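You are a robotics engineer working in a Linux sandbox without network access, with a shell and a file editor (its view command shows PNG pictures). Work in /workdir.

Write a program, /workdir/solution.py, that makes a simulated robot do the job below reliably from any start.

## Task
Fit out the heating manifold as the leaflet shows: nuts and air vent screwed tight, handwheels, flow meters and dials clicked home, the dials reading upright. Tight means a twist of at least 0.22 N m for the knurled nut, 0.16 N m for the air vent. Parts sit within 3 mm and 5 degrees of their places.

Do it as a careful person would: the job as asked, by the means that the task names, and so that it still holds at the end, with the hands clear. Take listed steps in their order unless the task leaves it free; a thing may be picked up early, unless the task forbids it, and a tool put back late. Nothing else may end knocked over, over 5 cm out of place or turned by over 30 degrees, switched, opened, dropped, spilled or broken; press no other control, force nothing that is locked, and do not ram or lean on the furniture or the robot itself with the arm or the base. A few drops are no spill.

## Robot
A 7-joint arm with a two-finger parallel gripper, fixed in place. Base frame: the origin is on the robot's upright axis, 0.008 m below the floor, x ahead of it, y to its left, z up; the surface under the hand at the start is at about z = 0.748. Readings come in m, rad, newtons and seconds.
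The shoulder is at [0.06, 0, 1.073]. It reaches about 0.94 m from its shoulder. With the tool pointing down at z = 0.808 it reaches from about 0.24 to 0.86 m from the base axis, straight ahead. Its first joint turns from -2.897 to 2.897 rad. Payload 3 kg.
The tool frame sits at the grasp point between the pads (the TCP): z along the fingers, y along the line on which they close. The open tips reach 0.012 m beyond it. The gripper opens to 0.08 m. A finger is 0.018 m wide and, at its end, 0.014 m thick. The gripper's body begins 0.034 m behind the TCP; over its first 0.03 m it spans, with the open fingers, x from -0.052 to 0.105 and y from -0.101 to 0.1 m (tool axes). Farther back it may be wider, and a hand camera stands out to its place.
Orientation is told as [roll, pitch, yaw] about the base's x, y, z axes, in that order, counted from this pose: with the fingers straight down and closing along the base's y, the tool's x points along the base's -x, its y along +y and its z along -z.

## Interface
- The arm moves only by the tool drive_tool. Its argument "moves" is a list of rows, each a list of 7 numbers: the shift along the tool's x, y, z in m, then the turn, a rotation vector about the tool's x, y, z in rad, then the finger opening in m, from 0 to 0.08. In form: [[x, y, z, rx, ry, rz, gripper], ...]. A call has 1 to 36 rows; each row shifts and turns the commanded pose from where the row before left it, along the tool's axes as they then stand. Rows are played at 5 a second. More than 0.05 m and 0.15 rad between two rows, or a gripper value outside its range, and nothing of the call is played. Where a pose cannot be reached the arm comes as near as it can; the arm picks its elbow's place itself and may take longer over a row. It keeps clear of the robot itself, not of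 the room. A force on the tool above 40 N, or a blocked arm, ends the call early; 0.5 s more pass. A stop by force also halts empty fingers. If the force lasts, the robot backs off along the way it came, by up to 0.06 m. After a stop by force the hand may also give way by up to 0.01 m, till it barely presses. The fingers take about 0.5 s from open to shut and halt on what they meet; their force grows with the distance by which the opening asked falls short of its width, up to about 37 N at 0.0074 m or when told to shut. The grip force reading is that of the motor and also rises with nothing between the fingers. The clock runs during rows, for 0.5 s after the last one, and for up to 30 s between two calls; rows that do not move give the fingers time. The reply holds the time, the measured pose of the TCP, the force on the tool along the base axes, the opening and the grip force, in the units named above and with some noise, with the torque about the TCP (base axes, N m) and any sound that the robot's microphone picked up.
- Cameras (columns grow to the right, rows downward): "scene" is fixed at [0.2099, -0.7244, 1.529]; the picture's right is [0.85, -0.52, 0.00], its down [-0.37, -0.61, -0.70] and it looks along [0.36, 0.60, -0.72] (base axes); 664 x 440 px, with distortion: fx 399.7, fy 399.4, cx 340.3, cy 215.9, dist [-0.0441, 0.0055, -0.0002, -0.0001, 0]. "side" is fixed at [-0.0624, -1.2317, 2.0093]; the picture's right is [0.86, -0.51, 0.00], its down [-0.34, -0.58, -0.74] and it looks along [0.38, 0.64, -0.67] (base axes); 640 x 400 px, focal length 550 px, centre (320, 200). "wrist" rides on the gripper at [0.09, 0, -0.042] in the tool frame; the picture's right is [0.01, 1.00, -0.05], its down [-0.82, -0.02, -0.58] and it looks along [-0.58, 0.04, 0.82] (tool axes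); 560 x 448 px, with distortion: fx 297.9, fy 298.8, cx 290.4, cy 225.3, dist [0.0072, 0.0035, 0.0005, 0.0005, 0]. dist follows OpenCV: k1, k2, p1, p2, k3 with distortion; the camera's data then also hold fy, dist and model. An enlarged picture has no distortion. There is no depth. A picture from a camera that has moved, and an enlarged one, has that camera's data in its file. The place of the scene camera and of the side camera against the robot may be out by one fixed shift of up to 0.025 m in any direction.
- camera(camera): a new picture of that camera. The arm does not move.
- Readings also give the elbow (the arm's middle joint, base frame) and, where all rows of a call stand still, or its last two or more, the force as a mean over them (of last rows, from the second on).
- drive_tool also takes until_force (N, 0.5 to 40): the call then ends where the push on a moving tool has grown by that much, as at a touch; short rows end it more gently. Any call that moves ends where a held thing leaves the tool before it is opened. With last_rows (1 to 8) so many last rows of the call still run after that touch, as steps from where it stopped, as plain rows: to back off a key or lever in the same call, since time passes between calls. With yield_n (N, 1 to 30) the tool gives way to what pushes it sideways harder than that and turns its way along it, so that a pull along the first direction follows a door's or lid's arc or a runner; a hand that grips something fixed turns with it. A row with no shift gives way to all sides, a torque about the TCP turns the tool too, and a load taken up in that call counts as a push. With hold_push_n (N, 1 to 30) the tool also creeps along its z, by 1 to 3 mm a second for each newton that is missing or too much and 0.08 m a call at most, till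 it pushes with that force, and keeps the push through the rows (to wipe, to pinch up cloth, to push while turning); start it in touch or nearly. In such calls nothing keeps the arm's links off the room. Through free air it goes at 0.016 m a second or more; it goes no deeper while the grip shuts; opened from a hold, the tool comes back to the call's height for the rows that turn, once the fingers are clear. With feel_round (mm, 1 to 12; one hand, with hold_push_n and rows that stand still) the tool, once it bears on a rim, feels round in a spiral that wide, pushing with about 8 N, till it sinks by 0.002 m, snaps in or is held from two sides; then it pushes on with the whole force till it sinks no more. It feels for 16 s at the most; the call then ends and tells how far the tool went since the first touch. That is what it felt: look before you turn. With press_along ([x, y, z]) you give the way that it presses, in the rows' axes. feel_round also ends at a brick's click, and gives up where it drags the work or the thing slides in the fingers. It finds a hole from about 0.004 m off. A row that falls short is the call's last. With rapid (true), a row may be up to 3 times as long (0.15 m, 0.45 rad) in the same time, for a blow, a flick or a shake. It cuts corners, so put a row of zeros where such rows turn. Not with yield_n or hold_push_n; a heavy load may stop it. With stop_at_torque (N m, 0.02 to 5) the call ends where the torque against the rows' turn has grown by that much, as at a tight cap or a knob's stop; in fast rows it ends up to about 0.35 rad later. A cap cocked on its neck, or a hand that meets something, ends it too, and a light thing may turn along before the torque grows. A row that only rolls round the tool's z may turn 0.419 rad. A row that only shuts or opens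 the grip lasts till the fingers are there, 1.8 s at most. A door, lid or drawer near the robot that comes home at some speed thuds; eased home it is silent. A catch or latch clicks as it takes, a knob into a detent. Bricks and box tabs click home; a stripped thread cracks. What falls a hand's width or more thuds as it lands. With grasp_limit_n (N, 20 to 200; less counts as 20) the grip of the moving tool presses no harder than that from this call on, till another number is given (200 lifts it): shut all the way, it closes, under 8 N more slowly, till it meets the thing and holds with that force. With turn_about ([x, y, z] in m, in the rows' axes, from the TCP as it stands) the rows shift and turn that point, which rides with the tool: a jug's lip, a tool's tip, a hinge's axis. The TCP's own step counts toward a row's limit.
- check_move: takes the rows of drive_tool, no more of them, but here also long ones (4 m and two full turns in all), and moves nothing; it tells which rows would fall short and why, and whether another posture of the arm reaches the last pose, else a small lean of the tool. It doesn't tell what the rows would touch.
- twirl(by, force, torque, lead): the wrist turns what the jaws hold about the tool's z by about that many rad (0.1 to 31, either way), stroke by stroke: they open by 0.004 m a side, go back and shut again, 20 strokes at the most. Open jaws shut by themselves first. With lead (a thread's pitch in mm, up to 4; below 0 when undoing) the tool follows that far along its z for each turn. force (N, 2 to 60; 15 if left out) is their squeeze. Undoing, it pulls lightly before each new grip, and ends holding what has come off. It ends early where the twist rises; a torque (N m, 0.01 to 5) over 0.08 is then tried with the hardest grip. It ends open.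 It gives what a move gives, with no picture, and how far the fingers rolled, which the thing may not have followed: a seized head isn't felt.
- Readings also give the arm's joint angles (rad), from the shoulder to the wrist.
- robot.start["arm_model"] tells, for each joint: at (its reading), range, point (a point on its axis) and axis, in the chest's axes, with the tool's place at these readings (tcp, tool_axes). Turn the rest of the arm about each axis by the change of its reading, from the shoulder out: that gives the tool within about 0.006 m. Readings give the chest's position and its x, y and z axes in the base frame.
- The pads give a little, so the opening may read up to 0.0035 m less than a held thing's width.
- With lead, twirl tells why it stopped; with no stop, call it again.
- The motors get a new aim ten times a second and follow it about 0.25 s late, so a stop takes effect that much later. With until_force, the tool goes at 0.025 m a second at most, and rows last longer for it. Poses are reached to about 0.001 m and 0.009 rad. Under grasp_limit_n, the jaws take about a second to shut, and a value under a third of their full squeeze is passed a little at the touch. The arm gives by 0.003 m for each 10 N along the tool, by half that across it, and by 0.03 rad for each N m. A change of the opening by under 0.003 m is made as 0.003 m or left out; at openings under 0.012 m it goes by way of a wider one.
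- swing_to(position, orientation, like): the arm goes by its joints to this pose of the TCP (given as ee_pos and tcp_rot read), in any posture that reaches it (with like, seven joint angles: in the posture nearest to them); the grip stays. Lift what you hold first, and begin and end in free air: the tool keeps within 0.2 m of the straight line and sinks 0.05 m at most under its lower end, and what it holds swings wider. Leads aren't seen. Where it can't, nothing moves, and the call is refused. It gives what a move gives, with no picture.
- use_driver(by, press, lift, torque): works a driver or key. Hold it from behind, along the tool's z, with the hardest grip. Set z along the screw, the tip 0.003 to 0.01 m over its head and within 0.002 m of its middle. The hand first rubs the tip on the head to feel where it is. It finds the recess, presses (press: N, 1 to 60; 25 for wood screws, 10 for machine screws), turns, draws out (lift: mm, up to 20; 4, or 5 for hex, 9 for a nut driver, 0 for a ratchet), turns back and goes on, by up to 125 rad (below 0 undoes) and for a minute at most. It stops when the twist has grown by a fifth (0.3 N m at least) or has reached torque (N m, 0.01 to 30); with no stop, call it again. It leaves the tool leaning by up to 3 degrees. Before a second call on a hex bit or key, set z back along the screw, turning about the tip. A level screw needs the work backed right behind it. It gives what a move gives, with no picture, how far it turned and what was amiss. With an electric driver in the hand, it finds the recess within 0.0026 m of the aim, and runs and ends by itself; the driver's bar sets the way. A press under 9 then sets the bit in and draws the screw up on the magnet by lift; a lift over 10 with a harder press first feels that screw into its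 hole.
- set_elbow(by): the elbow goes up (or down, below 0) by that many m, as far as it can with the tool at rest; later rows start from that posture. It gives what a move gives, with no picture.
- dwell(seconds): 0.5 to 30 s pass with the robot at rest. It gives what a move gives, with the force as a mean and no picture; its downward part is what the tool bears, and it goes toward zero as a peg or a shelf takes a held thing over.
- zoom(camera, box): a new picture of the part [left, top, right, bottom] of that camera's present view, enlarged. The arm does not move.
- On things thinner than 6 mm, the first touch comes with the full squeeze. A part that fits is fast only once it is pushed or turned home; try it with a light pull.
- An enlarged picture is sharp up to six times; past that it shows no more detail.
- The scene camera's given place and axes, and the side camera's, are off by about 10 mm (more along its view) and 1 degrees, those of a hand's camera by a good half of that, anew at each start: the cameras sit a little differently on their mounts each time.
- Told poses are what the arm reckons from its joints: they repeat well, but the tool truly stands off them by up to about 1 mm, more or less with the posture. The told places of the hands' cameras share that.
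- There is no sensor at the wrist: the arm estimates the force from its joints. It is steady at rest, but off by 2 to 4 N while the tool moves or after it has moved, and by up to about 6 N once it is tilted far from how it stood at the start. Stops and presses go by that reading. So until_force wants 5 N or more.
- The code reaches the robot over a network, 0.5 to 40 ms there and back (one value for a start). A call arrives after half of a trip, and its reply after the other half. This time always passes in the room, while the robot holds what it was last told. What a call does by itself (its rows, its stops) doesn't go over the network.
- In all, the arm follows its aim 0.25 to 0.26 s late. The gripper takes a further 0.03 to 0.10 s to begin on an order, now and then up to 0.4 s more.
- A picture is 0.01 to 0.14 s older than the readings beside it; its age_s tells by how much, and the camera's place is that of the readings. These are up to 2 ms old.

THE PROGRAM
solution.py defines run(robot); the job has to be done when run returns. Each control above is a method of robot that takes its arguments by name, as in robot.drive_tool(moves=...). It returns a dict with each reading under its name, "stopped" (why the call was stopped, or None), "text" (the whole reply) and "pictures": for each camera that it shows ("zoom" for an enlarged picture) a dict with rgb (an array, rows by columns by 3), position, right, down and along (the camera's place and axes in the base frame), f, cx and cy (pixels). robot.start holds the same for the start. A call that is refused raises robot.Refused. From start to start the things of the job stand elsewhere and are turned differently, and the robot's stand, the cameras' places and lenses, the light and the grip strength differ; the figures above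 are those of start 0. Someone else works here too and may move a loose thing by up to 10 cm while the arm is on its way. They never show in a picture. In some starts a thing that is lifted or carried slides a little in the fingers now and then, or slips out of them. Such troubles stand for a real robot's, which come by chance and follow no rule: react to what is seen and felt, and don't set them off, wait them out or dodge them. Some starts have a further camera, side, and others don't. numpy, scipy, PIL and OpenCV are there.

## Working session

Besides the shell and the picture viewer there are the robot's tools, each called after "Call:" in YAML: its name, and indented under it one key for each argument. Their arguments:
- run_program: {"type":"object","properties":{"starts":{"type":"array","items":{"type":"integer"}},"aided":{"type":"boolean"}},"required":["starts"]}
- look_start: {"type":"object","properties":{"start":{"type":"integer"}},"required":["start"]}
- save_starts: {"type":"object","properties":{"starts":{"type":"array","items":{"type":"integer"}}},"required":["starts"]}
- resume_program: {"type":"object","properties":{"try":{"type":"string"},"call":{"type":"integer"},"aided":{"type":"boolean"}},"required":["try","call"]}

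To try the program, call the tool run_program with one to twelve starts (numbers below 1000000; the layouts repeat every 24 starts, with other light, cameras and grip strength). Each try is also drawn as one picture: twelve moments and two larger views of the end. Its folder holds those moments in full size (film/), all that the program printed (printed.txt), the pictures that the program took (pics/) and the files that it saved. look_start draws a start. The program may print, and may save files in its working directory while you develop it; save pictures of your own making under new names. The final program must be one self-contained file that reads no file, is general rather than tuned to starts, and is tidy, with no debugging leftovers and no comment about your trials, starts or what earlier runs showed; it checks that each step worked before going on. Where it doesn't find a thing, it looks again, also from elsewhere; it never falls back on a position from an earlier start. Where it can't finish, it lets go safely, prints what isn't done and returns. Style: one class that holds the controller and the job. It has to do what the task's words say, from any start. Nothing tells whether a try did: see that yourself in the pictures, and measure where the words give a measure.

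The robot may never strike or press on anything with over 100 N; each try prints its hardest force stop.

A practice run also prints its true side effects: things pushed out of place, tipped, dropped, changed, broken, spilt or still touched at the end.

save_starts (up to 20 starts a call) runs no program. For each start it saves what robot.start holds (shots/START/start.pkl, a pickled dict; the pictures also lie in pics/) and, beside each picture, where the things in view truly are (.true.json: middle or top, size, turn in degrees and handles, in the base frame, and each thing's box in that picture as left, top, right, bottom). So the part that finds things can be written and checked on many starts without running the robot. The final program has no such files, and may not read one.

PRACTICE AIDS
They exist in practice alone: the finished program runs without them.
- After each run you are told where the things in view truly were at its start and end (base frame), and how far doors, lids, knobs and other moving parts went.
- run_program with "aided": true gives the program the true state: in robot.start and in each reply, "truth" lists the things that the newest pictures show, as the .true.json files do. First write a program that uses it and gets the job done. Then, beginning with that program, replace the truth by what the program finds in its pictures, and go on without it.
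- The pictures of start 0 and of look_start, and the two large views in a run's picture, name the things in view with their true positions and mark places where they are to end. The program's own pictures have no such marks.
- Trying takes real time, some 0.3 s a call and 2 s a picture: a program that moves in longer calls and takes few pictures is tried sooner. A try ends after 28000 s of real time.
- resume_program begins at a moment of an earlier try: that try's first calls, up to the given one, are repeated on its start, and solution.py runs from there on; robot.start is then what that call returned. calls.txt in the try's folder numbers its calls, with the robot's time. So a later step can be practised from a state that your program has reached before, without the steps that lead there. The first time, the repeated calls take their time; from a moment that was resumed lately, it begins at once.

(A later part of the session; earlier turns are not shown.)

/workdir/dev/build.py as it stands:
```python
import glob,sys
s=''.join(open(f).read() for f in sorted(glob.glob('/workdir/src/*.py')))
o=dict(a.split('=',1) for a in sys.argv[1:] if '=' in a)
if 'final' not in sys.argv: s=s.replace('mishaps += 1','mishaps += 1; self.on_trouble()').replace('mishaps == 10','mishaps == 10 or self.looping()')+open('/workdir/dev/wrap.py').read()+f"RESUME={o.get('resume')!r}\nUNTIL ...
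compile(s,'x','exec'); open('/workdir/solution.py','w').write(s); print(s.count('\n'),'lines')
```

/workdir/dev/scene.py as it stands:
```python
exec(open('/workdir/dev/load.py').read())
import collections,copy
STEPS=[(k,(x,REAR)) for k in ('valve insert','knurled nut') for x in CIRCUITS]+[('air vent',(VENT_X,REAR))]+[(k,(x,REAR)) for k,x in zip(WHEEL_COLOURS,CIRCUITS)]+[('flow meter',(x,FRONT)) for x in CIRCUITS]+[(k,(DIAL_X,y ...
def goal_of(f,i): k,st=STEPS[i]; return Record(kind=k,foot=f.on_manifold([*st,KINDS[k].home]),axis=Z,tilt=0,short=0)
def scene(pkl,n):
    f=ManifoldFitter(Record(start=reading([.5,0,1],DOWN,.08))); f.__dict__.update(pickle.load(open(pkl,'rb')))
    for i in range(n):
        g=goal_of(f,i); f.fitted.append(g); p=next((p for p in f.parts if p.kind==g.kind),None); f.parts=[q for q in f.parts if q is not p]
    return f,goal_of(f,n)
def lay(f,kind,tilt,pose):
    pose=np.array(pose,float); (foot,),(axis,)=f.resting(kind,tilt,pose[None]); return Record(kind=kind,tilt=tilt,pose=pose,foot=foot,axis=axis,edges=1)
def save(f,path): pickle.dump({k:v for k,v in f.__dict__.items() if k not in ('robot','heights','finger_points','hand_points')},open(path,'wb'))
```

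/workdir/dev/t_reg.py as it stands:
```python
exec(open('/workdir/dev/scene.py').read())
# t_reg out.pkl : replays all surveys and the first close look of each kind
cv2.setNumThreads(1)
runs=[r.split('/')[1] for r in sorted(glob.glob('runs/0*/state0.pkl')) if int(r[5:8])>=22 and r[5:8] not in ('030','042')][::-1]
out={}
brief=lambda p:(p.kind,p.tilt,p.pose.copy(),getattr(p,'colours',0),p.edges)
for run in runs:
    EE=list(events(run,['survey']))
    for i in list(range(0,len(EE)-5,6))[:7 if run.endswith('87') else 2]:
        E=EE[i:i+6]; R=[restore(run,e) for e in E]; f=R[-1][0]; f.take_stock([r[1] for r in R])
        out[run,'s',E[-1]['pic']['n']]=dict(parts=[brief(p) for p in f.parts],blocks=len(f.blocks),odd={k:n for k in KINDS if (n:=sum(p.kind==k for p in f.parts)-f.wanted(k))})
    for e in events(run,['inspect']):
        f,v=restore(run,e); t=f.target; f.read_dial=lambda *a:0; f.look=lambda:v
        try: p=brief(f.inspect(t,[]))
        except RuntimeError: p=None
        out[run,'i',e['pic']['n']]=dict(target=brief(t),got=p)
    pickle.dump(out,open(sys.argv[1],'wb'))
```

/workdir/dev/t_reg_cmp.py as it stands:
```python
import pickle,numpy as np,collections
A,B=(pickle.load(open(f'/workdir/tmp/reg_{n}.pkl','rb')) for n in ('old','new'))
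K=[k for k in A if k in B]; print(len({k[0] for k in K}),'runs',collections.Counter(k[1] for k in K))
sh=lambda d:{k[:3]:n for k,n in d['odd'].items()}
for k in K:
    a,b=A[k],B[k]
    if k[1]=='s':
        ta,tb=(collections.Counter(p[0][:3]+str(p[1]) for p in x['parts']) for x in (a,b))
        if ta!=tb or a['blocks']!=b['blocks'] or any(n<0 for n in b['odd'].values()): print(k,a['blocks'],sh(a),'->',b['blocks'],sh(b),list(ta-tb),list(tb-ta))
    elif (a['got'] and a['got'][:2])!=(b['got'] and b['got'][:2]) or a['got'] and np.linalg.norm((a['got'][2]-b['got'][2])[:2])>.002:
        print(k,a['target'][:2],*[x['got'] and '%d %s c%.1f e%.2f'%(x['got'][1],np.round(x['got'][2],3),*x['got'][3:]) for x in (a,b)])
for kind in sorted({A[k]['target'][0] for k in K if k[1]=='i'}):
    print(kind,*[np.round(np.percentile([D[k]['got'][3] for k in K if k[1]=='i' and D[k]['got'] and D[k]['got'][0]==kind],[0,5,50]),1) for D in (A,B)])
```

```bash
cd /workdir; pgrep -af t_reg.py; for f in tmp/reg_*.log; do echo $f; tail -n 5 $f; done; python dev/t_reg_cmp.py 2>&1 | cut -c1-220 | tail -n 70; cmp solution.py tmp/final_v9.py && echo same_as_v9
```

```text
tmp/reg_new.log
                                           ~~~~~^^^
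  File "/workdir/dev/t_reg.py", line 6, in <lambda>
    brief=lambda p:(p.kind,p.tilt,p.pose.copy(),getattr(p,'colours',0),p.edges)
                                                                       ^^^^^^^
AttributeError: 'types.SimpleNamespace' object has no attribute 'edges'
tmp/reg_old.log
                                           ~~~~~^^^
  File "/workdir/dev/t_reg.py", line 6, in <lambda>
    brief=lambda p:(p.kind,p.tilt,p.pose.copy(),getattr(p,'colours',0),p.edges)
                                                                       ^^^^^^^
AttributeError: 'types.SimpleNamespace' object has no attribute 'edges'
24 runs Counter({'i': 545, 's': 44})
('065_start87', 's', 46) 2 {'yel': -1} -> 2 {} [] ['yel0']
('065_start87', 'i', 272) ('yellow handwheel', 0) None 0 [ 0.62  -0.305  0.   ] c3.2 e1.14
('065_start87', 'i', 297) ('yellow handwheel', 0) None 0 [ 0.62  -0.305  0.   ] c3.1 e1.15
('065_start87', 'i', 321) ('yellow handwheel', 0) None 0 [ 0.62  -0.305  0.   ] c2.0 e1.14
('065_start86', 'i', 210) ('pressure gauge', 0) None 0 [ 0.678 -0.051  0.   ] c1.4 e1.11
('054_start155', 's', 44) 2 {'the': 1} -> 2 {} ['the90'] []
('054_start150', 's', 193) 2 {'air': -1} -> 2 {'air': -1} [] []
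('054_start147', 'i', 372) ('yellow handwheel', 0) None 0 [0.687 0.259 0.   ] c3.0 e0.97
air vent [2.6 2.9 4.3] [2.6 2.9 4.3]
blue handwheel [2.2 2.6 4.1] [3.1 3.4 4.1]
flow meter [1.2 1.8 3. ] [1.2 1.8 3.2]
green handwheel [1.3 3.6 4.6] [2.3 4.  4.5]
knurled nut [0.6 3.8 5.1] [0.6 3.8 5.1]
pressure gauge [3.1 3.6 4.9] [1.4 3.7 4.9]
thermometer [2.8 4.3 6.2] [2.8 4.3 6.2]
valve insert [2.8 3.1 3.9] [2.8 3.1 3.9]
yellow handwheel [0.9 1.8 4.7] [1.6 2.3 4.4]
same_as_v9
```

```bash
cd /workdir && python dev/build.py final && rm -rf tmp/src_v10 && cp -r src tmp/src_v10 && cp solution.py tmp/final_v10.py && diff tmp/final_v9.py solution.py; awk 'length>100' solution.py | wc -l; python -m py_compile solution.py && wc -l solution.py; grep -n "open(\|pickle\|truth\|print(" solution.py
```

```text
1513 lines
59,60c59,61
<     [(-0.25, 0.95, -0.16), (0.42, 0.28, 0.32)], [(-0.10, -0.32, 0.55), (0.55, 0.14, 0.16)],
<     [(-0.10, -0.32, -0.37), (0.55, 0.11, 0.15)], [(0.30, 0.23, -0.65), (0.45, 0.09, 0.18)]])
---
>     [(-0.22, 1.02, -0.03), (0.40, 0.29, 0.34)], [(-0.08, -0.39, 0.61), (0.50, 0.16, 0.17)],
>     [(-0.03, -0.37, -0.40), (0.50, 0.12, 0.15)], [(0.33, 0.19, -0.79), (0.42, 0.09, 0.24)]])
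> GLARE = 1.0             # all that is brighter than this counts as white
361c362
<     return tone - usual - basis @ shading
---
>     return np.minimum(tone - usual - basis @ shading, np.float32([GLARE, np.inf, np.inf]))
1219,1222c1220,1221
<             if len(alike) <= self.wanted(kind):
<                 continue
<             worst = min(alike, key=lambda part: part.edges)
<             if missing:
---
>             surplus = sorted(alike, key=lambda part: -part.edges)[self.wanted(kind):]
>             if surplus and missing:
1225,1226c1224,1226
<             elif worst.edges < 0.85:
<                 self.parts = [part for part in self.parts if part is not worst]
---
>             else:
>                 faint = [id(part) for part in surplus if part.edges < 0.85]
>                 self.parts = [part for part in self.parts if id(part) not in faint]
0
1513 solution.py
1507:            print(f'Stopped because {trouble}. Not fitted: {left}.')
```

Call:
run_program:
  starts: [180,181,182,183,184,185,186,187,188,189,190,191]

```text
start 180: the program ran to its end; ended at 1201 s after 384 calls; force stops 1, the hardest at 40 N; side effects: none; picture: runs/066_start180/film.png
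truly, at the start (base frame, m): valve insert middle [0.753, 0.272, 0.761], turned 83.0 degrees; valve insert middle [0.756, 0.132, 0.761], turned -42.0 degrees; valve insert middle [0.725, 0.499, 0.761], turned -5.0 degrees; knurled nut middle [0.473, -0.06, 0.746], turned -167.0 degrees; knurled nut middle [0.579, 0.354, 0.746], turned -163.0 degrees; knurled nut middle [0.495, 0.273, 0.746], turned 141.0 degrees; blue handwheel middle [0.585, -0.303, 0.749], turned -97.0 degrees; green handwheel middle [0.431, 0.299, 0.749], turned -96.0 degrees; yellow handwheel middle [0.482, -0.161, 0.749], turned -93.0 degrees; flow meter middle [0.864, -0.315, 0.75], turned 12.0 degrees; flow meter middle [0.723, -0.14, 0.75], turned 76.0 degrees; flow meter middle [0.734, -0.016, 0.75], turned 45.0 degrees; pressure gauge middle [0.495, 0.176, 0.758], turned 26.0 degrees; dial thermometer middle [0.72, 0.074, 0.758], turned -160.0 degrees; air vent middle [0.474, -0.231, 0.754], turned 105.0 degrees; meter block middle [0.698, -0.287, 0.747], turned -61.0 degrees
truly, at the end (base frame, m): valve insert middle [0.655, 0.104, 0.819], turned 93.0 degrees; valve insert middle [0.653, 0.046, 0.819], turned -37.0 degrees; valve insert middle [0.65, -0.011, 0.819], turned 136.0 degrees; knurled nut middle [0.653, 0.047, 0.811], turned -109.0 degrees; knurled nut middle [0.656, 0.104, 0.811], turned -126.0 degrees; knurled nut middle [0.65, -0.011, 0.811], turned -60.0 degrees; blue handwheel middle [0.656, 0.104, 0.841], turned 167.0 degrees; green handwheel middle [0.653, 0.047, 0.841], turned -118.0 degrees; yellow handwheel middle [0.65, -0.011, 0.841], turned -93.0 degrees; flow meter middle [0.574, -0.007, 0.824], turned -89.0 degrees; flow meter middle [0.576, 0.05, 0.824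], turned -94.0 degrees; flow meter middle [0.579, 0.108, 0.824], turned 142.0 degrees; pressure gauge middle [0.659, 0.164, 0.816], turned -93.0 degrees; dial thermometer middle [0.582, 0.167, 0.816], turned -92.0 degrees; air vent middle [0.647, -0.07, 0.823], turned 95.0 degrees; valve block middle [0.678, 0.389, 0.763], turned -54.0 degrees

start 181: the program ran to its end; ended at 1279 s after 421 calls; force stops 0; side effects: none; picture: runs/066_start181/film.png
truly, at the start (base frame, m): valve insert middle [0.559, 0.276, 0.77], turned -36.0 degrees; valve insert middle [0.834, 0.309, 0.77], turned -94.0 degrees; valve insert middle [0.633, 0.399, 0.77], turned -141.0 degrees; knurled nut middle [0.604, 0.531, 0.756], turned 25.0 degrees; knurled nut middle [0.507, 0.243, 0.756], turned 98.0 degrees; knurled nut middle [0.608, -0.239, 0.756], turned -9.0 degrees; blue handwheel middle [0.552, -0.273, 0.759], turned -99.0 degrees; green handwheel middle [0.619, -0.193, 0.759], turned -110.0 degrees; yellow handwheel middle [0.435, 0.377, 0.759], turned -79.0 degrees; flow meter middle [0.819, -0.293, 0.76], turned -32.0 degrees; flow meter middle [0.54, -0.212, 0.759], turned -134.0 degrees; flow meter middle [0.685, -0.383, 0.76], turned -43.0 degrees; pressure gauge middle [0.793, 0.24, 0.768], turned 60.0 degrees; dial thermometer middle [0.507, -0.098, 0.768], turned 99.0 degrees; air vent middle [0.812, -0.149, 0.764], turned 128.0 degrees; valve block middle [0.732, 0.365, 0.757], turned -93.0 degrees
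truly, at the end (base frame, m): valve insert middle [0.687, 0.132, 0.829], turned -20.0 degrees; valve insert middle [0.691, 0.017, 0.829], turned -100.0 degrees; valve insert middle [0.689, 0.075, 0.829], turned -147.0 degrees; knurled nut middle [0.689, 0.075, 0.821], turned 124.0 degrees; knurled nut middle [0.688, 0.133, 0.821], turned 59.0 degrees; knurled nut middle [0.691, 0.017, 0.821], turned 30.0 degrees; blue handwheel middle [0.688, 0.133, 0.851], turned -150.0 degrees; green handwheel middle [0.689, 0.075, 0.851], turned -144.0 degrees; yellow handwheel middle [0.691, 0.017, 0.851], turned -11.0 degrees; flow meter middle [0.614, 0.015, 0.834], turned -68.0 degrees; flow meter middle [0.611, 0.13, 0.834], turned 117.0 degrees; flow meter middle [0.612, 0.072, 0.834], turned -62.0 degrees; pressure gauge middle [0.686, 0.192, 0.826], turned -89.0 degrees; dial thermometer middle [0.609, 0.19, 0.826], turned -88.0 degrees; air vent middle [0.693, -0.043, 0.833], turned 45.0 degrees; valve block middle [0.732, 0.365, 0.757], turned -93.0 degrees

start 182: the program ran to its end; ended at 1275 s after 432 calls; force stops 0; side effects: none; picture: runs/066_start182/film.png
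truly, at the start (base frame, m): valve insert middle [0.812, 0.175, 0.758], turned 52.0 degrees; valve insert middle [0.472, 0.079, 0.758], turned 27.0 degrees; valve insert middle [0.621, 0.329, 0.758], turned 78.0 degrees; knurled nut middle [0.8, 0.327, 0.741], turned -72.0 degrees; knurled nut middle [0.411, 0.168, 0.741], turned 179.0 degrees; knurled nut middle [0.74, 0.069, 0.741], turned -144.0 degrees; blue handwheel middle [0.413, -0.373, 0.745], turned -98.0 degrees; green handwheel middle [0.563, -0.352, 0.745], turned -95.0 degrees; yellow handwheel middle [0.51, -0.376, 0.745], turned -83.0 degrees; flow meter middle [0.472, -0.595, 0.745], turned 112.0 degrees; flow meter middle [0.337, -0.45, 0.745], turned 161.0 degrees; flow meter middle [0.762, -0.379, 0.745], turned -11.0 degrees; pressure gauge middle [0.679, -0.051, 0.754], turned 35.0 degrees; dial thermometer middle [0.673, -0.163, 0.754], turned -144.0 degrees; air vent middle [0.654, -0.607, 0.75], turned 164.0 degrees; meter block middle [0.625, -0.448, 0.743], turned -107.0 degrees
truly, at the end (base frame, m): valve insert middle [0.626, -0.121, 0.823], turned 71.0 degrees; valve insert middle [0.623, -0.186, 0.823], turned 33.0 degrees; valve insert middle [0.629, -0.056, 0.823], turned 106.0 degrees; knurled nut middle [0.623, -0.186, 0.815], turned 147.0 degrees; knurled nut middle [0.63, -0.056, 0.815], turned 73.0 degrees; knurled nut middle [0.626, -0.121, 0.815], turned 110.0 degrees; blue handwheel middle [0.63, -0.056, 0.848], turned -82.0 degrees; green handwheel middle [0.626, -0.121, 0.848], turned 152.0 degrees; yellow handwheel middle [0.623, -0.186, 0.848], turned -73.0 degrees; flow meter middle [0.54, -0.116, 0.829], turned -143.0 degrees; flow meter middle [0.543, -0.051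, 0.829], turned -108.0 degrees; flow meter middle [0.536, -0.181, 0.829], turned -155.0 degrees; pressure gauge middle [0.633, 0.011, 0.82], turned -94.0 degrees; dial thermometer middle [0.547, 0.016, 0.821], turned -93.0 degrees; air vent middle [0.619, -0.253, 0.828], turned -111.0 degrees; valve block middle [0.645, 0.204, 0.743], turned -46.0 degrees

start 183: the program ran to its end; ended at 1555 s after 517 calls; force stops 0; side effects: none; picture: runs/066_start183/film.png
truly, at the start (base frame, m): valve insert middle [0.478, 0.158, 0.767], turned 98.0 degrees; valve insert middle [0.813, 0.426, 0.767], turned -27.0 degrees; valve insert middle [0.54, 0.366, 0.767], turned 177.0 degrees; knurled nut middle [0.734, 0.194, 0.752], turned -108.0 degrees; knurled nut middle [0.435, 0.253, 0.752], turned 85.0 degrees; knurled nut middle [0.495, 0.326, 0.752], turned -46.0 degrees; blue handwheel middle [0.505, -0.262, 0.756], turned -59.0 degrees; green handwheel middle [0.646, -0.186, 0.756], turned -41.0 degrees; yellow handwheel middle [0.62, -0.305, 0.756], turned -87.0 degrees; flow meter middle [0.768, -0.163, 0.756], turned 157.0 degrees; flow meter middle [0.74, -0.089, 0.756], turned -123.0 degrees; flow meter middle [0.761, -0.265, 0.756], turned 156.0 degrees; pressure gauge middle [0.754, 0.298, 0.764], turned -155.0 degrees; dial thermometer middle [0.456, -0.198, 0.764], turned -46.0 degrees; air vent middle [0.497, -0.459, 0.76], turned -43.0 degrees; valve block middle [0.643, 0.333, 0.754], turned -112.0 degrees
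truly, at the end (base frame, m): valve insert middle [0.664, 0.013, 0.822], turned 104.0 degrees; valve insert middle [0.669, -0.042, 0.822], turned 164.0 degrees; valve insert middle [0.66, 0.069, 0.822], turned -133.0 degrees; knurled nut middle [0.664, 0.013, 0.815], turned 33.0 degrees; knurled nut middle [0.669, -0.042, 0.815], turned -153.0 degrees; knurled nut middle [0.66, 0.069, 0.815], turned 134.0 degrees; blue handwheel middle [0.66, 0.069, 0.844], turned -43.0 degrees; green handwheel middle [0.664, 0.013, 0.844], turned 176.0 degrees; yellow handwheel middle [0.669, -0.042, 0.844], turned -112.0 degrees; flow meter middle [0.591, 0.008, 0.827], turned -150.0 degrees; flow meter middle [0.595, -0.048, 0.827], turned -101.0 degrees; flow meter middle [0.586, 0.063, 0.827], turned 139.0 degrees; pressure gauge middle [0.655, 0.126, 0.82], turned -86.0 degrees; dial thermometer middle [0.582, 0.12, 0.82], turned -85.0 degrees; air vent middle [0.673, -0.099, 0.826], turned 84.0 degrees; valve block middle [0.643, 0.333, 0.754], turned -112.0 degrees

start 184: the program ran to its end; ended at 1269 s after 432 calls; force stops 0; side effects: none; picture: runs/066_start184/film.png
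truly, at the start (base frame, m): valve insert middle [0.567, 0.358, 0.76], turned -96.0 degrees; valve insert middle [0.797, 0.418, 0.76], turned 50.0 degrees; valve insert middle [0.736, 0.534, 0.76], turned 49.0 degrees; knurled nut middle [0.736, 0.424, 0.744], turned -19.0 degrees; knurled nut middle [0.462, 0.478, 0.744], turned -33.0 degrees; knurled nut middle [0.453, 0.375, 0.744], turned -8.0 degrees; blue handwheel middle [0.443, -0.052, 0.748], turned -79.0 degrees; green handwheel middle [0.462, -0.169, 0.748], turned -66.0 degrees; yellow handwheel middle [0.529, -0.157, 0.748], turned -88.0 degrees; flow meter middle [0.566, -0.39, 0.748], turned -29.0 degrees; flow meter middle [0.738, 0.013, 0.748], turned 96.0 degrees; flow meter middle [0.784, -0.111, 0.748], turned 144.0 degrees; pressure gauge middle [0.707, 0.324, 0.757], turned 4.0 degrees; dial thermometer middle [0.728, 0.19, 0.757], turned 44.0 degrees; air vent middle [0.546, -0.281, 0.753], turned 178.0 degrees; meter block middle [0.688, -0.21, 0.746], turned -87.0 degrees
truly, at the end (base frame, m): valve insert middle [0.659, 0.118, 0.826], turned -48.0 degrees; valve insert middle [0.655, 0.183, 0.826], turned -158.0 degrees; valve insert middle [0.663, 0.054, 0.826], turned -180.0 degrees; knurled nut middle [0.663, 0.054, 0.818], turned -62.0 degrees; knurled nut middle [0.655, 0.183, 0.818], turned -41.0 degrees; knurled nut middle [0.659, 0.118, 0.818], turned -3.0 degrees; blue handwheel middle [0.655, 0.183, 0.851], turned -141.0 degrees; green handwheel middle [0.659, 0.118, 0.851], turned -32.0 degrees; yellow handwheel middle [0.663, 0.054, 0.851], turned -179.0 degrees; flow meter middle [0.569, 0.178, 0.832], turned 175.0 degrees; flow meter middle [0.577, 0.048, 0.832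], turned -83.0 degrees; flow meter middle [0.573, 0.113, 0.832], turned -126.0 degrees; pressure gauge middle [0.651, 0.25, 0.823], turned -87.0 degrees; dial thermometer middle [0.565, 0.245, 0.823], turned -86.0 degrees; air vent middle [0.667, -0.013, 0.831], turned 47.0 degrees; valve block middle [0.659, 0.448, 0.746], turned -85.0 degrees

start 185: the program ran to its end; ended at 1386 s after 455 calls; force stops 0; side effects: none; picture: runs/066_start185/film.png
truly, at the start (base frame, m): valve insert middle [0.677, 0.395, 0.77], turned -93.0 degrees; valve insert middle [0.798, 0.202, 0.77], turned -29.0 degrees; valve insert middle [0.748, -0.001, 0.77], turned 50.0 degrees; knurled nut middle [0.831, 0.088, 0.755], turned -176.0 degrees; knurled nut middle [0.595, 0.236, 0.755], turned -98.0 degrees; knurled nut middle [0.477, 0.182, 0.755], turned 90.0 degrees; blue handwheel middle [0.422, -0.483, 0.759], turned -85.0 degrees; green handwheel middle [0.449, -0.272, 0.759], turned -88.0 degrees; yellow handwheel middle [0.521, -0.354, 0.759], turned -109.0 degrees; flow meter middle [0.719, -0.312, 0.759], turned 118.0 degrees; flow meter middle [0.734, -0.403, 0.759], turned 80.0 degrees; flow meter middle [0.549, -0.646, 0.759], turned -24.0 degrees; pressure gauge middle [0.718, -0.079, 0.767], turned 175.0 degrees; dial thermometer middle [0.704, -0.233, 0.767], turned -122.0 degrees; air vent middle [0.661, -0.566, 0.763], turned 152.0 degrees; meter block middle [0.613, -0.397, 0.772], turned -93.0 degrees
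truly, at the end (base frame, m): valve insert middle [0.621, -0.102, 0.827], turned -122.0 degrees; valve insert middle [0.622, -0.046, 0.827], turned -23.0 degrees; valve insert middle [0.62, -0.159, 0.827], turned 55.0 degrees; knurled nut middle [0.62, -0.159, 0.819], turned -5.0 degrees; knurled nut middle [0.621, -0.046, 0.819], turned 163.0 degrees; knurled nut middle [0.621, -0.103, 0.819], turned -24.0 degrees; blue handwheel middle [0.621, -0.046, 0.849], turned -12.0 degrees; green handwheel middle [0.621, -0.103, 0.849], turned -121.0 degrees; yellow handwheel middle [0.62, -0.159, 0.849], turned -109.0 degrees; flow meter middle [0.545, -0.158, 0.832], turned -129.0 degrees; flow meter middle [0.545, -0.102, 0.832], turned -110.0 degrees; flow meter middle [0.546, -0.045, 0.832], turned 156.0 degrees; pressure gauge middle [0.622, 0.012, 0.824], turned -91.0 degrees; dial thermometer middle [0.547, 0.013, 0.824], turned -90.0 degrees; air vent middle [0.619, -0.218, 0.831], turned -129.0 degrees; valve block middle [0.681, 0.175, 0.757], turned -117.0 degrees

start 186: the program ran to its end; ended at 1164 s after 405 calls; force stops 0; side effects: none; picture: runs/066_start186/film.png
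truly, at the start (base frame, m): valve insert middle [0.48, 0.197, 0.755], turned 145.0 degrees; valve insert middle [0.672, 0.168, 0.755], turned 30.0 degrees; valve insert middle [0.737, 0.112, 0.755], turned 2.0 degrees; knurled nut middle [0.802, 0.339, 0.74], turned -166.0 degrees; knurled nut middle [0.334, 0.063, 0.74], turned -151.0 degrees; knurled nut middle [0.714, 0.245, 0.74], turned -8.0 degrees; blue handwheel middle [0.445, -0.307, 0.744], turned -85.0 degrees; green handwheel middle [0.519, -0.221, 0.744], turned -72.0 degrees; yellow handwheel middle [0.567, -0.302, 0.744], turned -75.0 degrees; flow meter middle [0.82, -0.325, 0.744], turned -19.0 degrees; flow meter middle [0.717, -0.042, 0.744], turned -144.0 degrees; flow meter middle [0.714, -0.39, 0.744], turned 140.0 degrees; pressure gauge middle [0.463, 0.319, 0.752], turned 64.0 degrees; dial thermometer middle [0.46, -0.381, 0.752], turned 17.0 degrees; air vent middle [0.543, -0.489, 0.749], turned 19.0 degrees; valve block middle [0.609, 0.322, 0.742], turned -95.0 degrees
truly, at the end (base frame, m): valve insert middle [0.626, 0.062, 0.815], turned 150.0 degrees; valve insert middle [0.623, -0.056, 0.815], turned 30.0 degrees; knurled nut middle [0.623, -0.057, 0.808], turned -135.0 degrees; knurled nut middle [0.625, 0.003, 0.808], turned -178.0 degrees; knurled nut middle [0.626, 0.062, 0.808], turned -71.0 degrees; blue handwheel middle [0.626, 0.062, 0.838], turned 21.0 degrees; green handwheel middle [0.625, 0.003, 0.838], turned -100.0 degrees; yellow handwheel middle [0.623, -0.057, 0.838], turned -30.0 degrees; flow meter middle [0.545, 0.005, 0.82], turned -110.0 degrees; flow meter middle [0.544, -0.055, 0.82], turned -132.0 degrees; flow meter middle [0.547, 0.064, 0.82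], turned 108.0 degrees; pressure gauge middle [0.627, 0.124, 0.813], turned -91.0 degrees; dial thermometer middle [0.548, 0.125, 0.813], turned -91.0 degrees; air vent middle [0.622, -0.118, 0.82], turned 73.0 degrees; valve block middle [0.609, 0.322, 0.742], turned -95.0 degrees; leaflet middle [0.879, 0.097, 0.857], turned -92.0 degrees

start 187: the program ran to its end; ended at 1546 s after 503 calls; force stops 0; side effects: none; picture: runs/066_start187/film.png
truly, at the start (base frame, m): valve insert middle [0.863, 0.351, 0.758], turned 86.0 degrees; valve insert middle [0.662, 0.416, 0.758], turned 159.0 degrees; valve insert middle [0.511, 0.212, 0.758], turned -90.0 degrees; knurled nut middle [0.484, -0.172, 0.742], turned 162.0 degrees; knurled nut middle [0.815, 0.261, 0.742], turned 10.0 degrees; knurled nut middle [0.62, 0.312, 0.742], turned -30.0 degrees; blue handwheel middle [0.536, -0.193, 0.746], turned -77.0 degrees; green handwheel middle [0.429, 0.174, 0.746], turned -98.0 degrees; yellow handwheel middle [0.618, -0.345, 0.746], turned -115.0 degrees; flow meter middle [0.751, 0.002, 0.746], turned 20.0 degrees; flow meter middle [0.501, -0.281, 0.746], turned 179.0 degrees; flow meter middle [0.843, -0.303, 0.746], turned -31.0 degrees; pressure gauge middle [0.775, 0.174, 0.755], turned -98.0 degrees; dial thermometer middle [0.764, 0.064, 0.755], turned 26.0 degrees; air vent middle [0.739, -0.457, 0.751], turned -98.0 degrees
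truly, at the end (base frame, m): valve insert middle [0.692, -0.023, 0.822], turned -120.0 degrees; valve insert middle [0.696, 0.102, 0.822], turned 172.0 degrees; valve insert middle [0.694, 0.04, 0.822], turned -85.0 degrees; knurled nut middle [0.692, -0.023, 0.813], turned -134.0 degrees; knurled nut middle [0.694, 0.039, 0.813], turned 165.0 degrees; knurled nut middle [0.696, 0.102, 0.814], turned -42.0 degrees; blue handwheel middle [0.696, 0.102, 0.846], turned -94.0 degrees; green handwheel middle [0.694, 0.039, 0.846], turned -132.0 degrees; yellow handwheel middle [0.692, -0.023, 0.846], turned -59.0 degrees; flow meter middle [0.608, -0.021, 0.827], turned -17.0 degrees; flow meter middle [0.612, 0.105, 0.827], turned 114.0 degrees; flow meter middle [0.61, 0.042, 0.827], turned -116.0 degrees; pressure gauge middle [0.698, 0.167, 0.819], turned -92.0 degrees; dial thermometer middle [0.614, 0.17, 0.819], turned -93.0 degrees; air vent middle [0.69, -0.089, 0.826], turned -46.0 degrees; valve block middle [0.747, 0.343, 0.744], turned -94.0 degrees

start 188: the program ran to its end; ended at 1295 s after 448 calls; force stops 0; side effects: none; picture: runs/066_start188/film.png
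truly, at the start (base frame, m): valve insert middle [0.437, 0.446, 0.754], turned -90.0 degrees; valve insert middle [0.489, 0.353, 0.754], turned 105.0 degrees; valve insert middle [0.592, 0.49, 0.754], turned -2.0 degrees; knurled nut middle [0.455, 0.256, 0.739], turned -82.0 degrees; knurled nut middle [0.72, 0.367, 0.739], turned 25.0 degrees; knurled nut middle [0.765, 0.308, 0.739], turned 55.0 degrees; blue handwheel middle [0.836, -0.226, 0.742], turned -82.0 degrees; green handwheel middle [0.447, -0.261, 0.742], turned -84.0 degrees; yellow handwheel middle [0.593, -0.162, 0.742], turned -74.0 degrees; flow meter middle [0.855, -0.098, 0.743], turned -111.0 degrees; flow meter middle [0.583, -0.43, 0.743], turned -152.0 degrees; flow meter middle [0.467, -0.362, 0.743], turned -35.0 degrees; pressure gauge middle [0.709, 0.449, 0.747], turned 95.0 degrees; dial thermometer middle [0.472, -0.148, 0.751], turned -152.0 degrees; air vent middle [0.471, -0.023, 0.747], turned -153.0 degrees; valve block middle [0.661, 0.431, 0.74], turned -90.0 degrees
truly, at the end (base frame, m): valve insert middle [0.637, 0.126, 0.813], turned -83.0 degrees; valve insert middle [0.637, 0.185, 0.813], turned 106.0 degrees; valve insert middle [0.637, 0.067, 0.813], turned 7.0 degrees; knurled nut middle [0.638, 0.067, 0.805], turned 45.0 degrees; knurled nut middle [0.637, 0.126, 0.806], turned 112.0 degrees; knurled nut middle [0.637, 0.185, 0.805], turned -9.0 degrees; blue handwheel middle [0.637, 0.185, 0.836], turned -76.0 degrees; green handwheel middle [0.637, 0.126, 0.836], turned -150.0 degrees; yellow handwheel middle [0.638, 0.067, 0.836], turned -75.0 degrees; flow meter middle [0.559, 0.067, 0.818], turned -109.0 degrees; flow meter middle [0.558, 0.184,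 0.818], turned 155.0 degrees; flow meter middle [0.559, 0.125, 0.818], turned 104.0 degrees; pressure gauge middle [0.637, 0.246, 0.81], turned -90.0 degrees; dial thermometer middle [0.558, 0.245, 0.81], turned -90.0 degrees; air vent middle [0.638, 0.006, 0.818], turned -22.0 degrees; valve block middle [0.661, 0.431, 0.74], turned -90.0 degrees

start 189: the program ran to its end; ended at 1428 s after 494 calls; force stops 0; side effects: none; picture: runs/066_start189/film.png
truly, at the start (base frame, m): valve insert middle [0.78, 0.136, 0.755], turned -83.0 degrees; valve insert middle [0.782, 0.074, 0.755], turned -30.0 degrees; valve insert middle [0.821, 0.301, 0.755], turned -148.0 degrees; knurled nut middle [0.656, 0.486, 0.739], turned 36.0 degrees; knurled nut middle [0.525, 0.05, 0.739], turned -136.0 degrees; knurled nut middle [0.638, 0.197, 0.739], turned -14.0 degrees; blue handwheel middle [0.462, -0.338, 0.742], turned -117.0 degrees; green handwheel middle [0.61, -0.311, 0.742], turned -117.0 degrees; yellow handwheel middle [0.56, -0.245, 0.742], turned -108.0 degrees; flow meter middle [0.799, -0.397, 0.743], turned -83.0 degrees; flow meter middle [0.608, -0.492, 0.743], turned 101.0 degrees; flow meter middle [0.763, -0.073, 0.743], turned -4.0 degrees; pressure gauge middle [0.605, 0.33, 0.752], turned -120.0 degrees; dial thermometer middle [0.742, 0.01, 0.752], turned 67.0 degrees; air vent middle [0.483, -0.236, 0.748], turned 41.0 degrees; valve block middle [0.746, 0.314, 0.74], turned -106.0 degrees
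truly, at the end (base frame, m): valve insert middle [0.689, -0.032, 0.819], turned -77.0 degrees; valve insert middle [0.685, -0.095, 0.819], turned 103.0 degrees; valve insert middle [0.693, 0.032, 0.819], turned 25.0 degrees; knurled nut middle [0.693, 0.032, 0.811], turned 88.0 degrees; knurled nut middle [0.685, -0.096, 0.811], turned -81.0 degrees; knurled nut middle [0.689, -0.032, 0.811], turned 104.0 degrees; blue handwheel middle [0.693, 0.032, 0.844], turned -123.0 degrees; green handwheel middle [0.689, -0.032, 0.844], turned -173.0 degrees; yellow handwheel middle [0.685, -0.096, 0.844], turned 144.0 degrees; flow meter middle [0.6, -0.09, 0.825], turned 149.0 degrees; flow meter middle [0.604, -0.027, 0.825], turned -153.0 degrees; flow meter middle [0.608, 0.037, 0.825], turned 24.0 degrees; pressure gauge middle [0.697, 0.098, 0.816], turned -94.0 degrees; dial thermometer middle [0.612, 0.103, 0.816], turned -94.0 degrees; air vent middle [0.681, -0.161, 0.824], turned 44.0 degrees; valve block middle [0.746, 0.314, 0.74], turned -106.0 degrees

start 190: the program ran to its end; ended at 1126 s after 378 calls; force stops 0; side effects: none; picture: runs/066_start190/film.png
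truly, at the start (base frame, m): valve insert middle [0.875, 0.271, 0.754], turned 18.0 degrees; valve insert middle [0.568, 0.396, 0.754], turned -75.0 degrees; valve insert middle [0.738, 0.12, 0.754], turned 138.0 degrees; knurled nut middle [0.449, 0.284, 0.739], turned -66.0 degrees; knurled nut middle [0.802, -0.007, 0.739], turned -150.0 degrees; knurled nut middle [0.604, 0.307, 0.739], turned -62.0 degrees; blue handwheel middle [0.587, -0.34, 0.743], turned -81.0 degrees; green handwheel middle [0.647, -0.203, 0.743], turned -91.0 degrees; yellow handwheel middle [0.668, -0.335, 0.743], turned -45.0 degrees; flow meter middle [0.578, -0.264, 0.743], turned -143.0 degrees; flow meter middle [0.494, -0.295, 0.743], turned 117.0 degrees; flow meter middle [0.714, -0.52, 0.743], turned -127.0 degrees; pressure gauge middle [0.797, 0.152, 0.751], turned 150.0 degrees; dial thermometer middle [0.843, -0.263, 0.751], turned -139.0 degrees; air vent middle [0.471, -0.212, 0.747], turned 115.0 degrees
truly, at the end (base frame, m): valve insert middle [0.697, -0.055, 0.811], turned -176.0 degrees; valve insert middle [0.688, 0.059, 0.811], turned 123.0 degrees; valve insert middle [0.692, 0.002, 0.811], turned 133.0 degrees; knurled nut middle [0.693, 0.002, 0.804], turned 17.0 degrees; knurled nut middle [0.697, -0.055, 0.804], turned 6.0 degrees; knurled nut middle [0.688, 0.059, 0.804], turned -122.0 degrees; blue handwheel middle [0.688, 0.059, 0.833], turned -87.0 degrees; green handwheel middle [0.693, 0.002, 0.833], turned 159.0 degrees; yellow handwheel middle [0.697, -0.055, 0.833], turned -46.0 degrees; flow meter middle [0.621, -0.061, 0.816], turned -147.0 degrees; flow meter middle [0.617, -0.004, 0.816], turned -110.0 degrees; flow meter middle [0.612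, 0.053, 0.816], turned 114.0 degrees; pressure gauge middle [0.684, 0.118, 0.809], turned -85.0 degrees; dial thermometer middle [0.608, 0.112, 0.809], turned -86.0 degrees; air vent middle [0.702, -0.114, 0.816], turned 59.0 degrees; valve block middle [0.755, 0.282, 0.741], turned -126.0 degrees

start 191: the program ran to its end; ended at 1480 s after 530 calls; force stops 0; side effects: hm meter0 on the floor; picture: runs/066_start191/film.png
truly, at the start (base frame, m): valve insert middle [0.553, 0.174, 0.771], turned -46.0 degrees; valve insert middle [0.719, 0.094, 0.771], turned -148.0 degrees; valve insert middle [0.544, 0.235, 0.771], turned 88.0 degrees; knurled nut middle [0.76, 0.288, 0.756], turned 174.0 degrees; knurled nut middle [0.493, -0.511, 0.756], turned 64.0 degrees; knurled nut middle [0.765, 0.16, 0.756], turned -101.0 degrees; blue handwheel middle [0.589, -0.337, 0.76], turned -33.0 degrees; green handwheel middle [0.533, -0.245, 0.76], turned -91.0 degrees; yellow handwheel middle [0.485, 0.027, 0.76], turned -92.0 degrees; flow meter middle [0.788, -0.446, 0.76], turned -79.0 degrees; flow meter middle [0.769, -0.061, 0.76], turned 63.0 degrees; flow meter middle [0.778, -0.374, 0.76], turned -163.0 degrees; pressure gauge middle [0.573, 0.327, 0.768], turned 149.0 degrees; dial thermometer middle [0.892, -0.221, 0.768], turned -32.0 degrees; air vent middle [0.506, -0.33, 0.765], turned -152.0 degrees; meter block middle [0.721, -0.317, 0.758], turned -131.0 degrees
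truly, at the end (base frame, m): valve insert middle [0.667, 0.017, 0.831], turned -15.0 degrees; valve insert middle [0.669, -0.101, 0.831], turned -153.0 degrees; valve insert middle [0.668, -0.042, 0.831], turned 97.0 degrees; knurled nut middle [0.667, 0.018, 0.823], turned -57.0 degrees; knurled nut middle [0.668, -0.042, 0.823], turned -121.0 degrees; knurled nut middle [0.669, -0.101, 0.823], turned -14.0 degrees; blue handwheel middle [0.667, 0.018, 0.854], turned -106.0 degrees; green handwheel middle [0.668, -0.042, 0.854], turned -135.0 degrees; yellow handwheel middle [0.669, -0.101, 0.854], turned 30.0 degrees; flow meter middle [0.589, -0.043, 0.836], turned -87.0 degrees; flow meter middle [0.588, 0.016, 0.836], turned 123.0 degrees; pressure gauge middle [0.573, 0.327, 0.768], turned 149.0 degrees; dial thermometer middle [0.892, -0.221, 0.768], turned -32.0 degrees; air vent middle [0.67, -0.163, 0.836], turned 158.0 degrees; meter block middle [0.721, -0.317, 0.758], turned -131.0 degrees
Stopped because no flow meter was found that the fingers can get at. Not fitted: flow meter, pressure gauge, thermometer.
```

View /workdir/runs/066_start191/film.png

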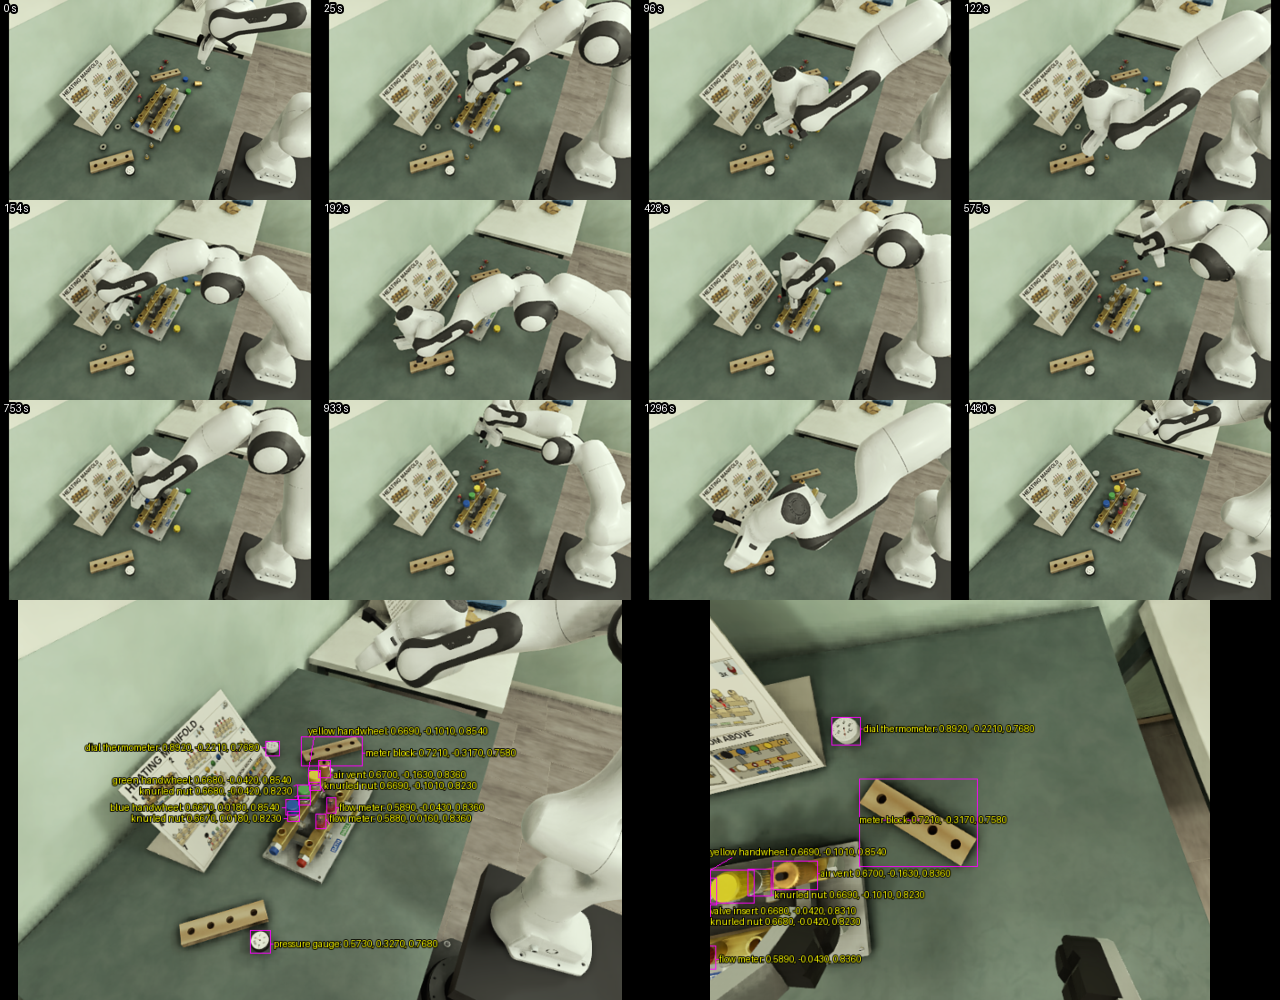

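```bash
cd /workdir; ls runs/066_start191; wc -l runs/066_start191/calls.txt; sed -n 280,380p runs/066_start191/calls.txt | cut -c1-170; ls runs/066_start191/pics | tr '\n' ' '
```

```text
calls.txt
film
film.png
pics
printed.txt
solution.py
530 runs/066_start191/calls.txt
280 950.9 s swing_to
281 952.4 s drive_tool
282 953.7 s drive_tool
283 956.9 s drive_tool
284 958.0 s drive_tool
285 959.2 s drive_tool
286 960.4 s drive_tool
287 961.5 s drive_tool
288 964.2 s drive_tool
289 965.3 s drive_tool
290 967.2 s drive_tool
291 971.1 s swing_to
292 974.3 s swing_to
293 976.2 s drive_tool
294 977.9 s drive_tool
295 977.9 s camera
296 980.7 s drive_tool
297 984.8 s drive_tool
298 985.9 s drive_tool
299 988.4 s drive_tool
300 995.8 s swing_to
301 997.2 s drive_tool
302 998.7 s drive_tool
303 1005.4 s swing_to
304 1006.7 s drive_tool
305 1006.7 s camera
306 1009.4 s swing_to
307 1010.3 s drive_tool
308 1010.3 s camera
309 1011.8 s swing_to
310 1012.8 s drive_tool
311 1012.8 s camera
312 1014.5 s swing_to
313 1015.4 s drive_tool
314 1015.4 s camera
315 1022.9 s swing_to
316 1023.8 s drive_tool
317 1023.9 s camera
318 1028.0 s swing_to
319 1032.1 s swing_to
320 1033.0 s drive_tool
321 1033.0 s camera
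322 1050.8 s swing_to
323 1053.3 s swing_to
324 1054.4 s drive_tool
325 1055.6 s drive_tool
326 1055.6 s camera
327 1057.4 s drive_tool
328 1065.1 s drive_tool
329 1066.8 s drive_tool
330 1069.3 s drive_tool
331 1072.9 s swing_to
332 1075.4 s drive_tool
333 1080.7 s drive_tool
334 1081.8 s drive_tool
335 1084.4 s drive_tool
336 1088.0 s swing_to
337 1089.1 s drive_tool
338 1090.8 s drive_tool
339 1090.8 s camera
340 1093.1 s drive_tool
341 1096.6 s drive_tool
342 1097.8 s drive_tool
343 1100.3 s drive_tool
344 1104.4 s swing_to
345 1106.2 s drive_tool
346 1107.5 s drive_tool
347 1110.4 s drive_tool
348 1111.7 s drive_tool
349 1112.8 s drive_tool
350 1114.0 s drive_tool
351 1115.2 s drive_tool
352 1117.9 s drive_tool
353 1119.2 s drive_tool
354 1121.1 s drive_tool
355 1123.7 s swing_to
356 1124.8 s drive_tool
357 1124.8 s camera
358 1127.5 s swing_to
359 1128.4 s drive_tool
360 1128.4 s camera
361 1129.9 s swing_to
362 1130.9 s drive_tool
363 1130.9 s camera
364 1132.7 s swing_to
365 1133.6 s drive_tool
366 1133.7 s camera
367 1141.2 s swing_to
368 1142.1 s drive_tool
369 1142.1 s camera
370 1146.2 s swing_to
371 1150.3 s swing_to
372 1151.2 s drive_tool
373 1151.2 s camera
374 1166.2 s swing_to
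375 1168.4 s swing_to
376 1169.3 s drive_tool
377 1169.3 s camera
378 1171.3 s swing_to
379 1172.3 s drive_tool
380 1172.3 s camera
000_scene.json 000_scene.png 000_side.json 000_side.png 000_wrist.json 000_wrist.png 004_wrist.json 004_wrist.png 007_wrist.json 007_wrist.png 011_wrist.json 011_wrist.png 015_wrist.json 015_wrist.png 018_wrist.json 018_wrist.png 022_wrist.json 022_wrist.png 025_wrist.json 025_wrist.png 030_wrist.json 030_wrist.png 035_wrist.json 035_wrist.png 039_wrist.json 039_wrist.png 042_wrist.json 042_wrist.png 046_wrist.json 046_wrist.png 049_wrist.json 049_wrist.png 055_wrist.json 055_wrist.png 060_wrist.json 060_wrist.png 078_wrist.json 078_wrist.png 095_wrist.json 095_wrist.png 113_wrist.json 113_wrist.png 138_wrist.json 138_wrist.png 161_wrist.json 161_wrist.png 184_wrist.json 184_wrist.png 199_wrist.json 199_wrist.png 222_wrist.json 222_wrist.png 238_wrist.json 238_wrist.png 254_wrist.json 254_wrist.png 262_wrist.json 262_wrist.png 265_wrist.json 265_wrist.png 268_wrist.json 268_wrist.png 271_wrist.json 271_wrist.png 274_wrist.json 274_wrist.png 279_wrist.json 279_wrist.png 283_wrist.json 283_wrist.png 298_wrist.json 298_wrist.png 314_wrist.json 314_wrist.png 335_wrist.json 335_wrist.png 346_wrist.json 346_wrist.png 349_wrist.json 349_wrist.png 352_wrist.json 352_wrist.png 355_wrist.json 355_wrist.png 358_wrist.json 358_wrist.png 362_wrist.json 362_wrist.png 368_wrist.json 368_wrist.png 381_wrist.json 381_wrist.png 400_wrist.json 400_wrist.png 403_wrist.json 403_wrist.png 406_wrist.json 406_wrist.png 409_wrist.json 409_wrist.png 412_wrist.json 412_wrist.png 416_wrist.json 416_wrist.png 421_wrist.json 421_wrist.png 424_wrist.json 424_wrist.png 427_wrist.json 427_wrist.png 430_wrist.json 430_wrist.png 433_wrist.json 433_wrist.png 436_wrist.json 436_wrist.png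 439_wrist.json 439_wrist.png 442_wrist.json 442_wrist.png 445_wrist.json 445_wrist.png 448_wrist.json 448_wrist.png 451_wrist.json 451_wrist.png 457_wrist.json 457_wrist.png 461_wrist.json 461_wrist.png 464_wrist.json 464_wrist.png 467_wrist.json 467_wrist.png 470_wrist.json 470_wrist.png 473_wrist.json 473_wrist.png 477_wrist.json 477_wrist.png 481_wrist.json 481_wrist.png 485_wrist.json 485_wrist.png 488_wrist.json 488_wrist.png 491_wrist.json 491_wrist.png 494_wrist.json 494_wrist.png 497_wrist.json 497_wrist.png 500_wrist.json 500_wrist.png 503_wrist.json 503_wrist.png 506_wrist.json 506_wrist.png 509_wrist.json 509_wrist.png 512_wrist.json 512_wrist.png 517_wrist.json 517_wrist.png 522_wrist.json 522_wrist.png 525_wrist.json 525_wrist.png 528_wrist.json 528_wrist.png 531_wrist.json 531_wrist.png 534_wrist.json 534_wrist.png 538_wrist.json 538_wrist.png 542_wrist.json 542_wrist.png 545_wrist.json 545_wrist.png 548_wrist.json 548_wrist.png 551_wrist.json 551_wrist.png 554_wrist.json 554_wrist.png 557_wrist.json 557_wrist.png 561_wrist.json 561_wrist.png 564_wrist.json 564_wrist.png 567_wrist.json 567_wrist.png 570_wrist.json 570_wrist.png 573_wrist.json 573_wrist.png 578_wrist.json 578_wrist.png 
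```

```bash
cd /workdir && sed -n 218,280p runs/066_start191/calls.txt | tr '\n' ';' ; cat > tmp/m.py <<'E'
import cv2,numpy as np,sys
run=sys.argv[1]; ims=[]
for n in sys.argv[2:]:
    im=cv2.imread(f'/workdir/runs/{run}/pics/{n}_wrist.png'); cv2.putText(im,n,(5,25),0,.9,(0,255,255),2); ims.append(im)
while len(ims)%3: ims.append(ims[0]*0)
cv2.imwrite('/workdir/tmp/o.png',np.vstack([np.hstack(ims[i:i+3]) for i in range(0,len(ims),3)]))
E
python tmp/m.py 066_start191 254 279 283 298 314 335 358 362 368 381 412 416
```

```text
218 802.6 s drive_tool;219 806.2 s drive_tool;220 807.3 s drive_tool;221 808.7 s drive_tool;222 810.4 s drive_tool;223 815.4 s swing_to;224 816.7 s drive_tool;225 816.7 s camera;226 819.5 s swing_to;227 820.5 s drive_tool;228 820.5 s camera;229 822.0 s swing_to;230 822.9 s drive_tool;231 823.0 s camera;232 824.6 s swing_to;233 825.5 s drive_tool;234 825.5 s camera;235 833.0 s swing_to;236 834.0 s drive_tool;237 834.0 s camera;238 838.1 s swing_to;239 842.2 s swing_to;240 843.1 s drive_tool;241 843.1 s camera;242 867.8 s swing_to;243 868.9 s drive_tool;244 870.2 s drive_tool;245 870.3 s camera;246 872.4 s drive_tool;247 878.7 s drive_tool;248 879.8 s drive_tool;249 882.4 s drive_tool;250 884.6 s swing_to;251 886.8 s swing_to;252 889.1 s drive_tool;253 894.6 s drive_tool;254 895.8 s drive_tool;255 898.1 s drive_tool;256 901.2 s swing_to;257 902.1 s drive_tool;258 904.1 s drive_tool;259 904.1 s camera;260 906.7 s drive_tool;261 910.2 s drive_tool;262 911.3 s drive_tool;263 913.8 s drive_tool;264 916.6 s swing_to;265 918.9 s drive_tool;266 920.2 s drive_tool;267 922.5 s drive_tool;268 925.2 s drive_tool;269 926.4 s drive_tool;270 928.1 s drive_tool;271 933.2 s swing_to;272 934.3 s drive_tool;273 936.0 s drive_tool;274 936.0 s camera;275 938.4 s drive_tool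;276 942.3 s drive_tool;277 943.4 s drive_tool;278 945.9 s drive_tool;279 948.6 s swing_to;280 950.9 s swing_to;
```

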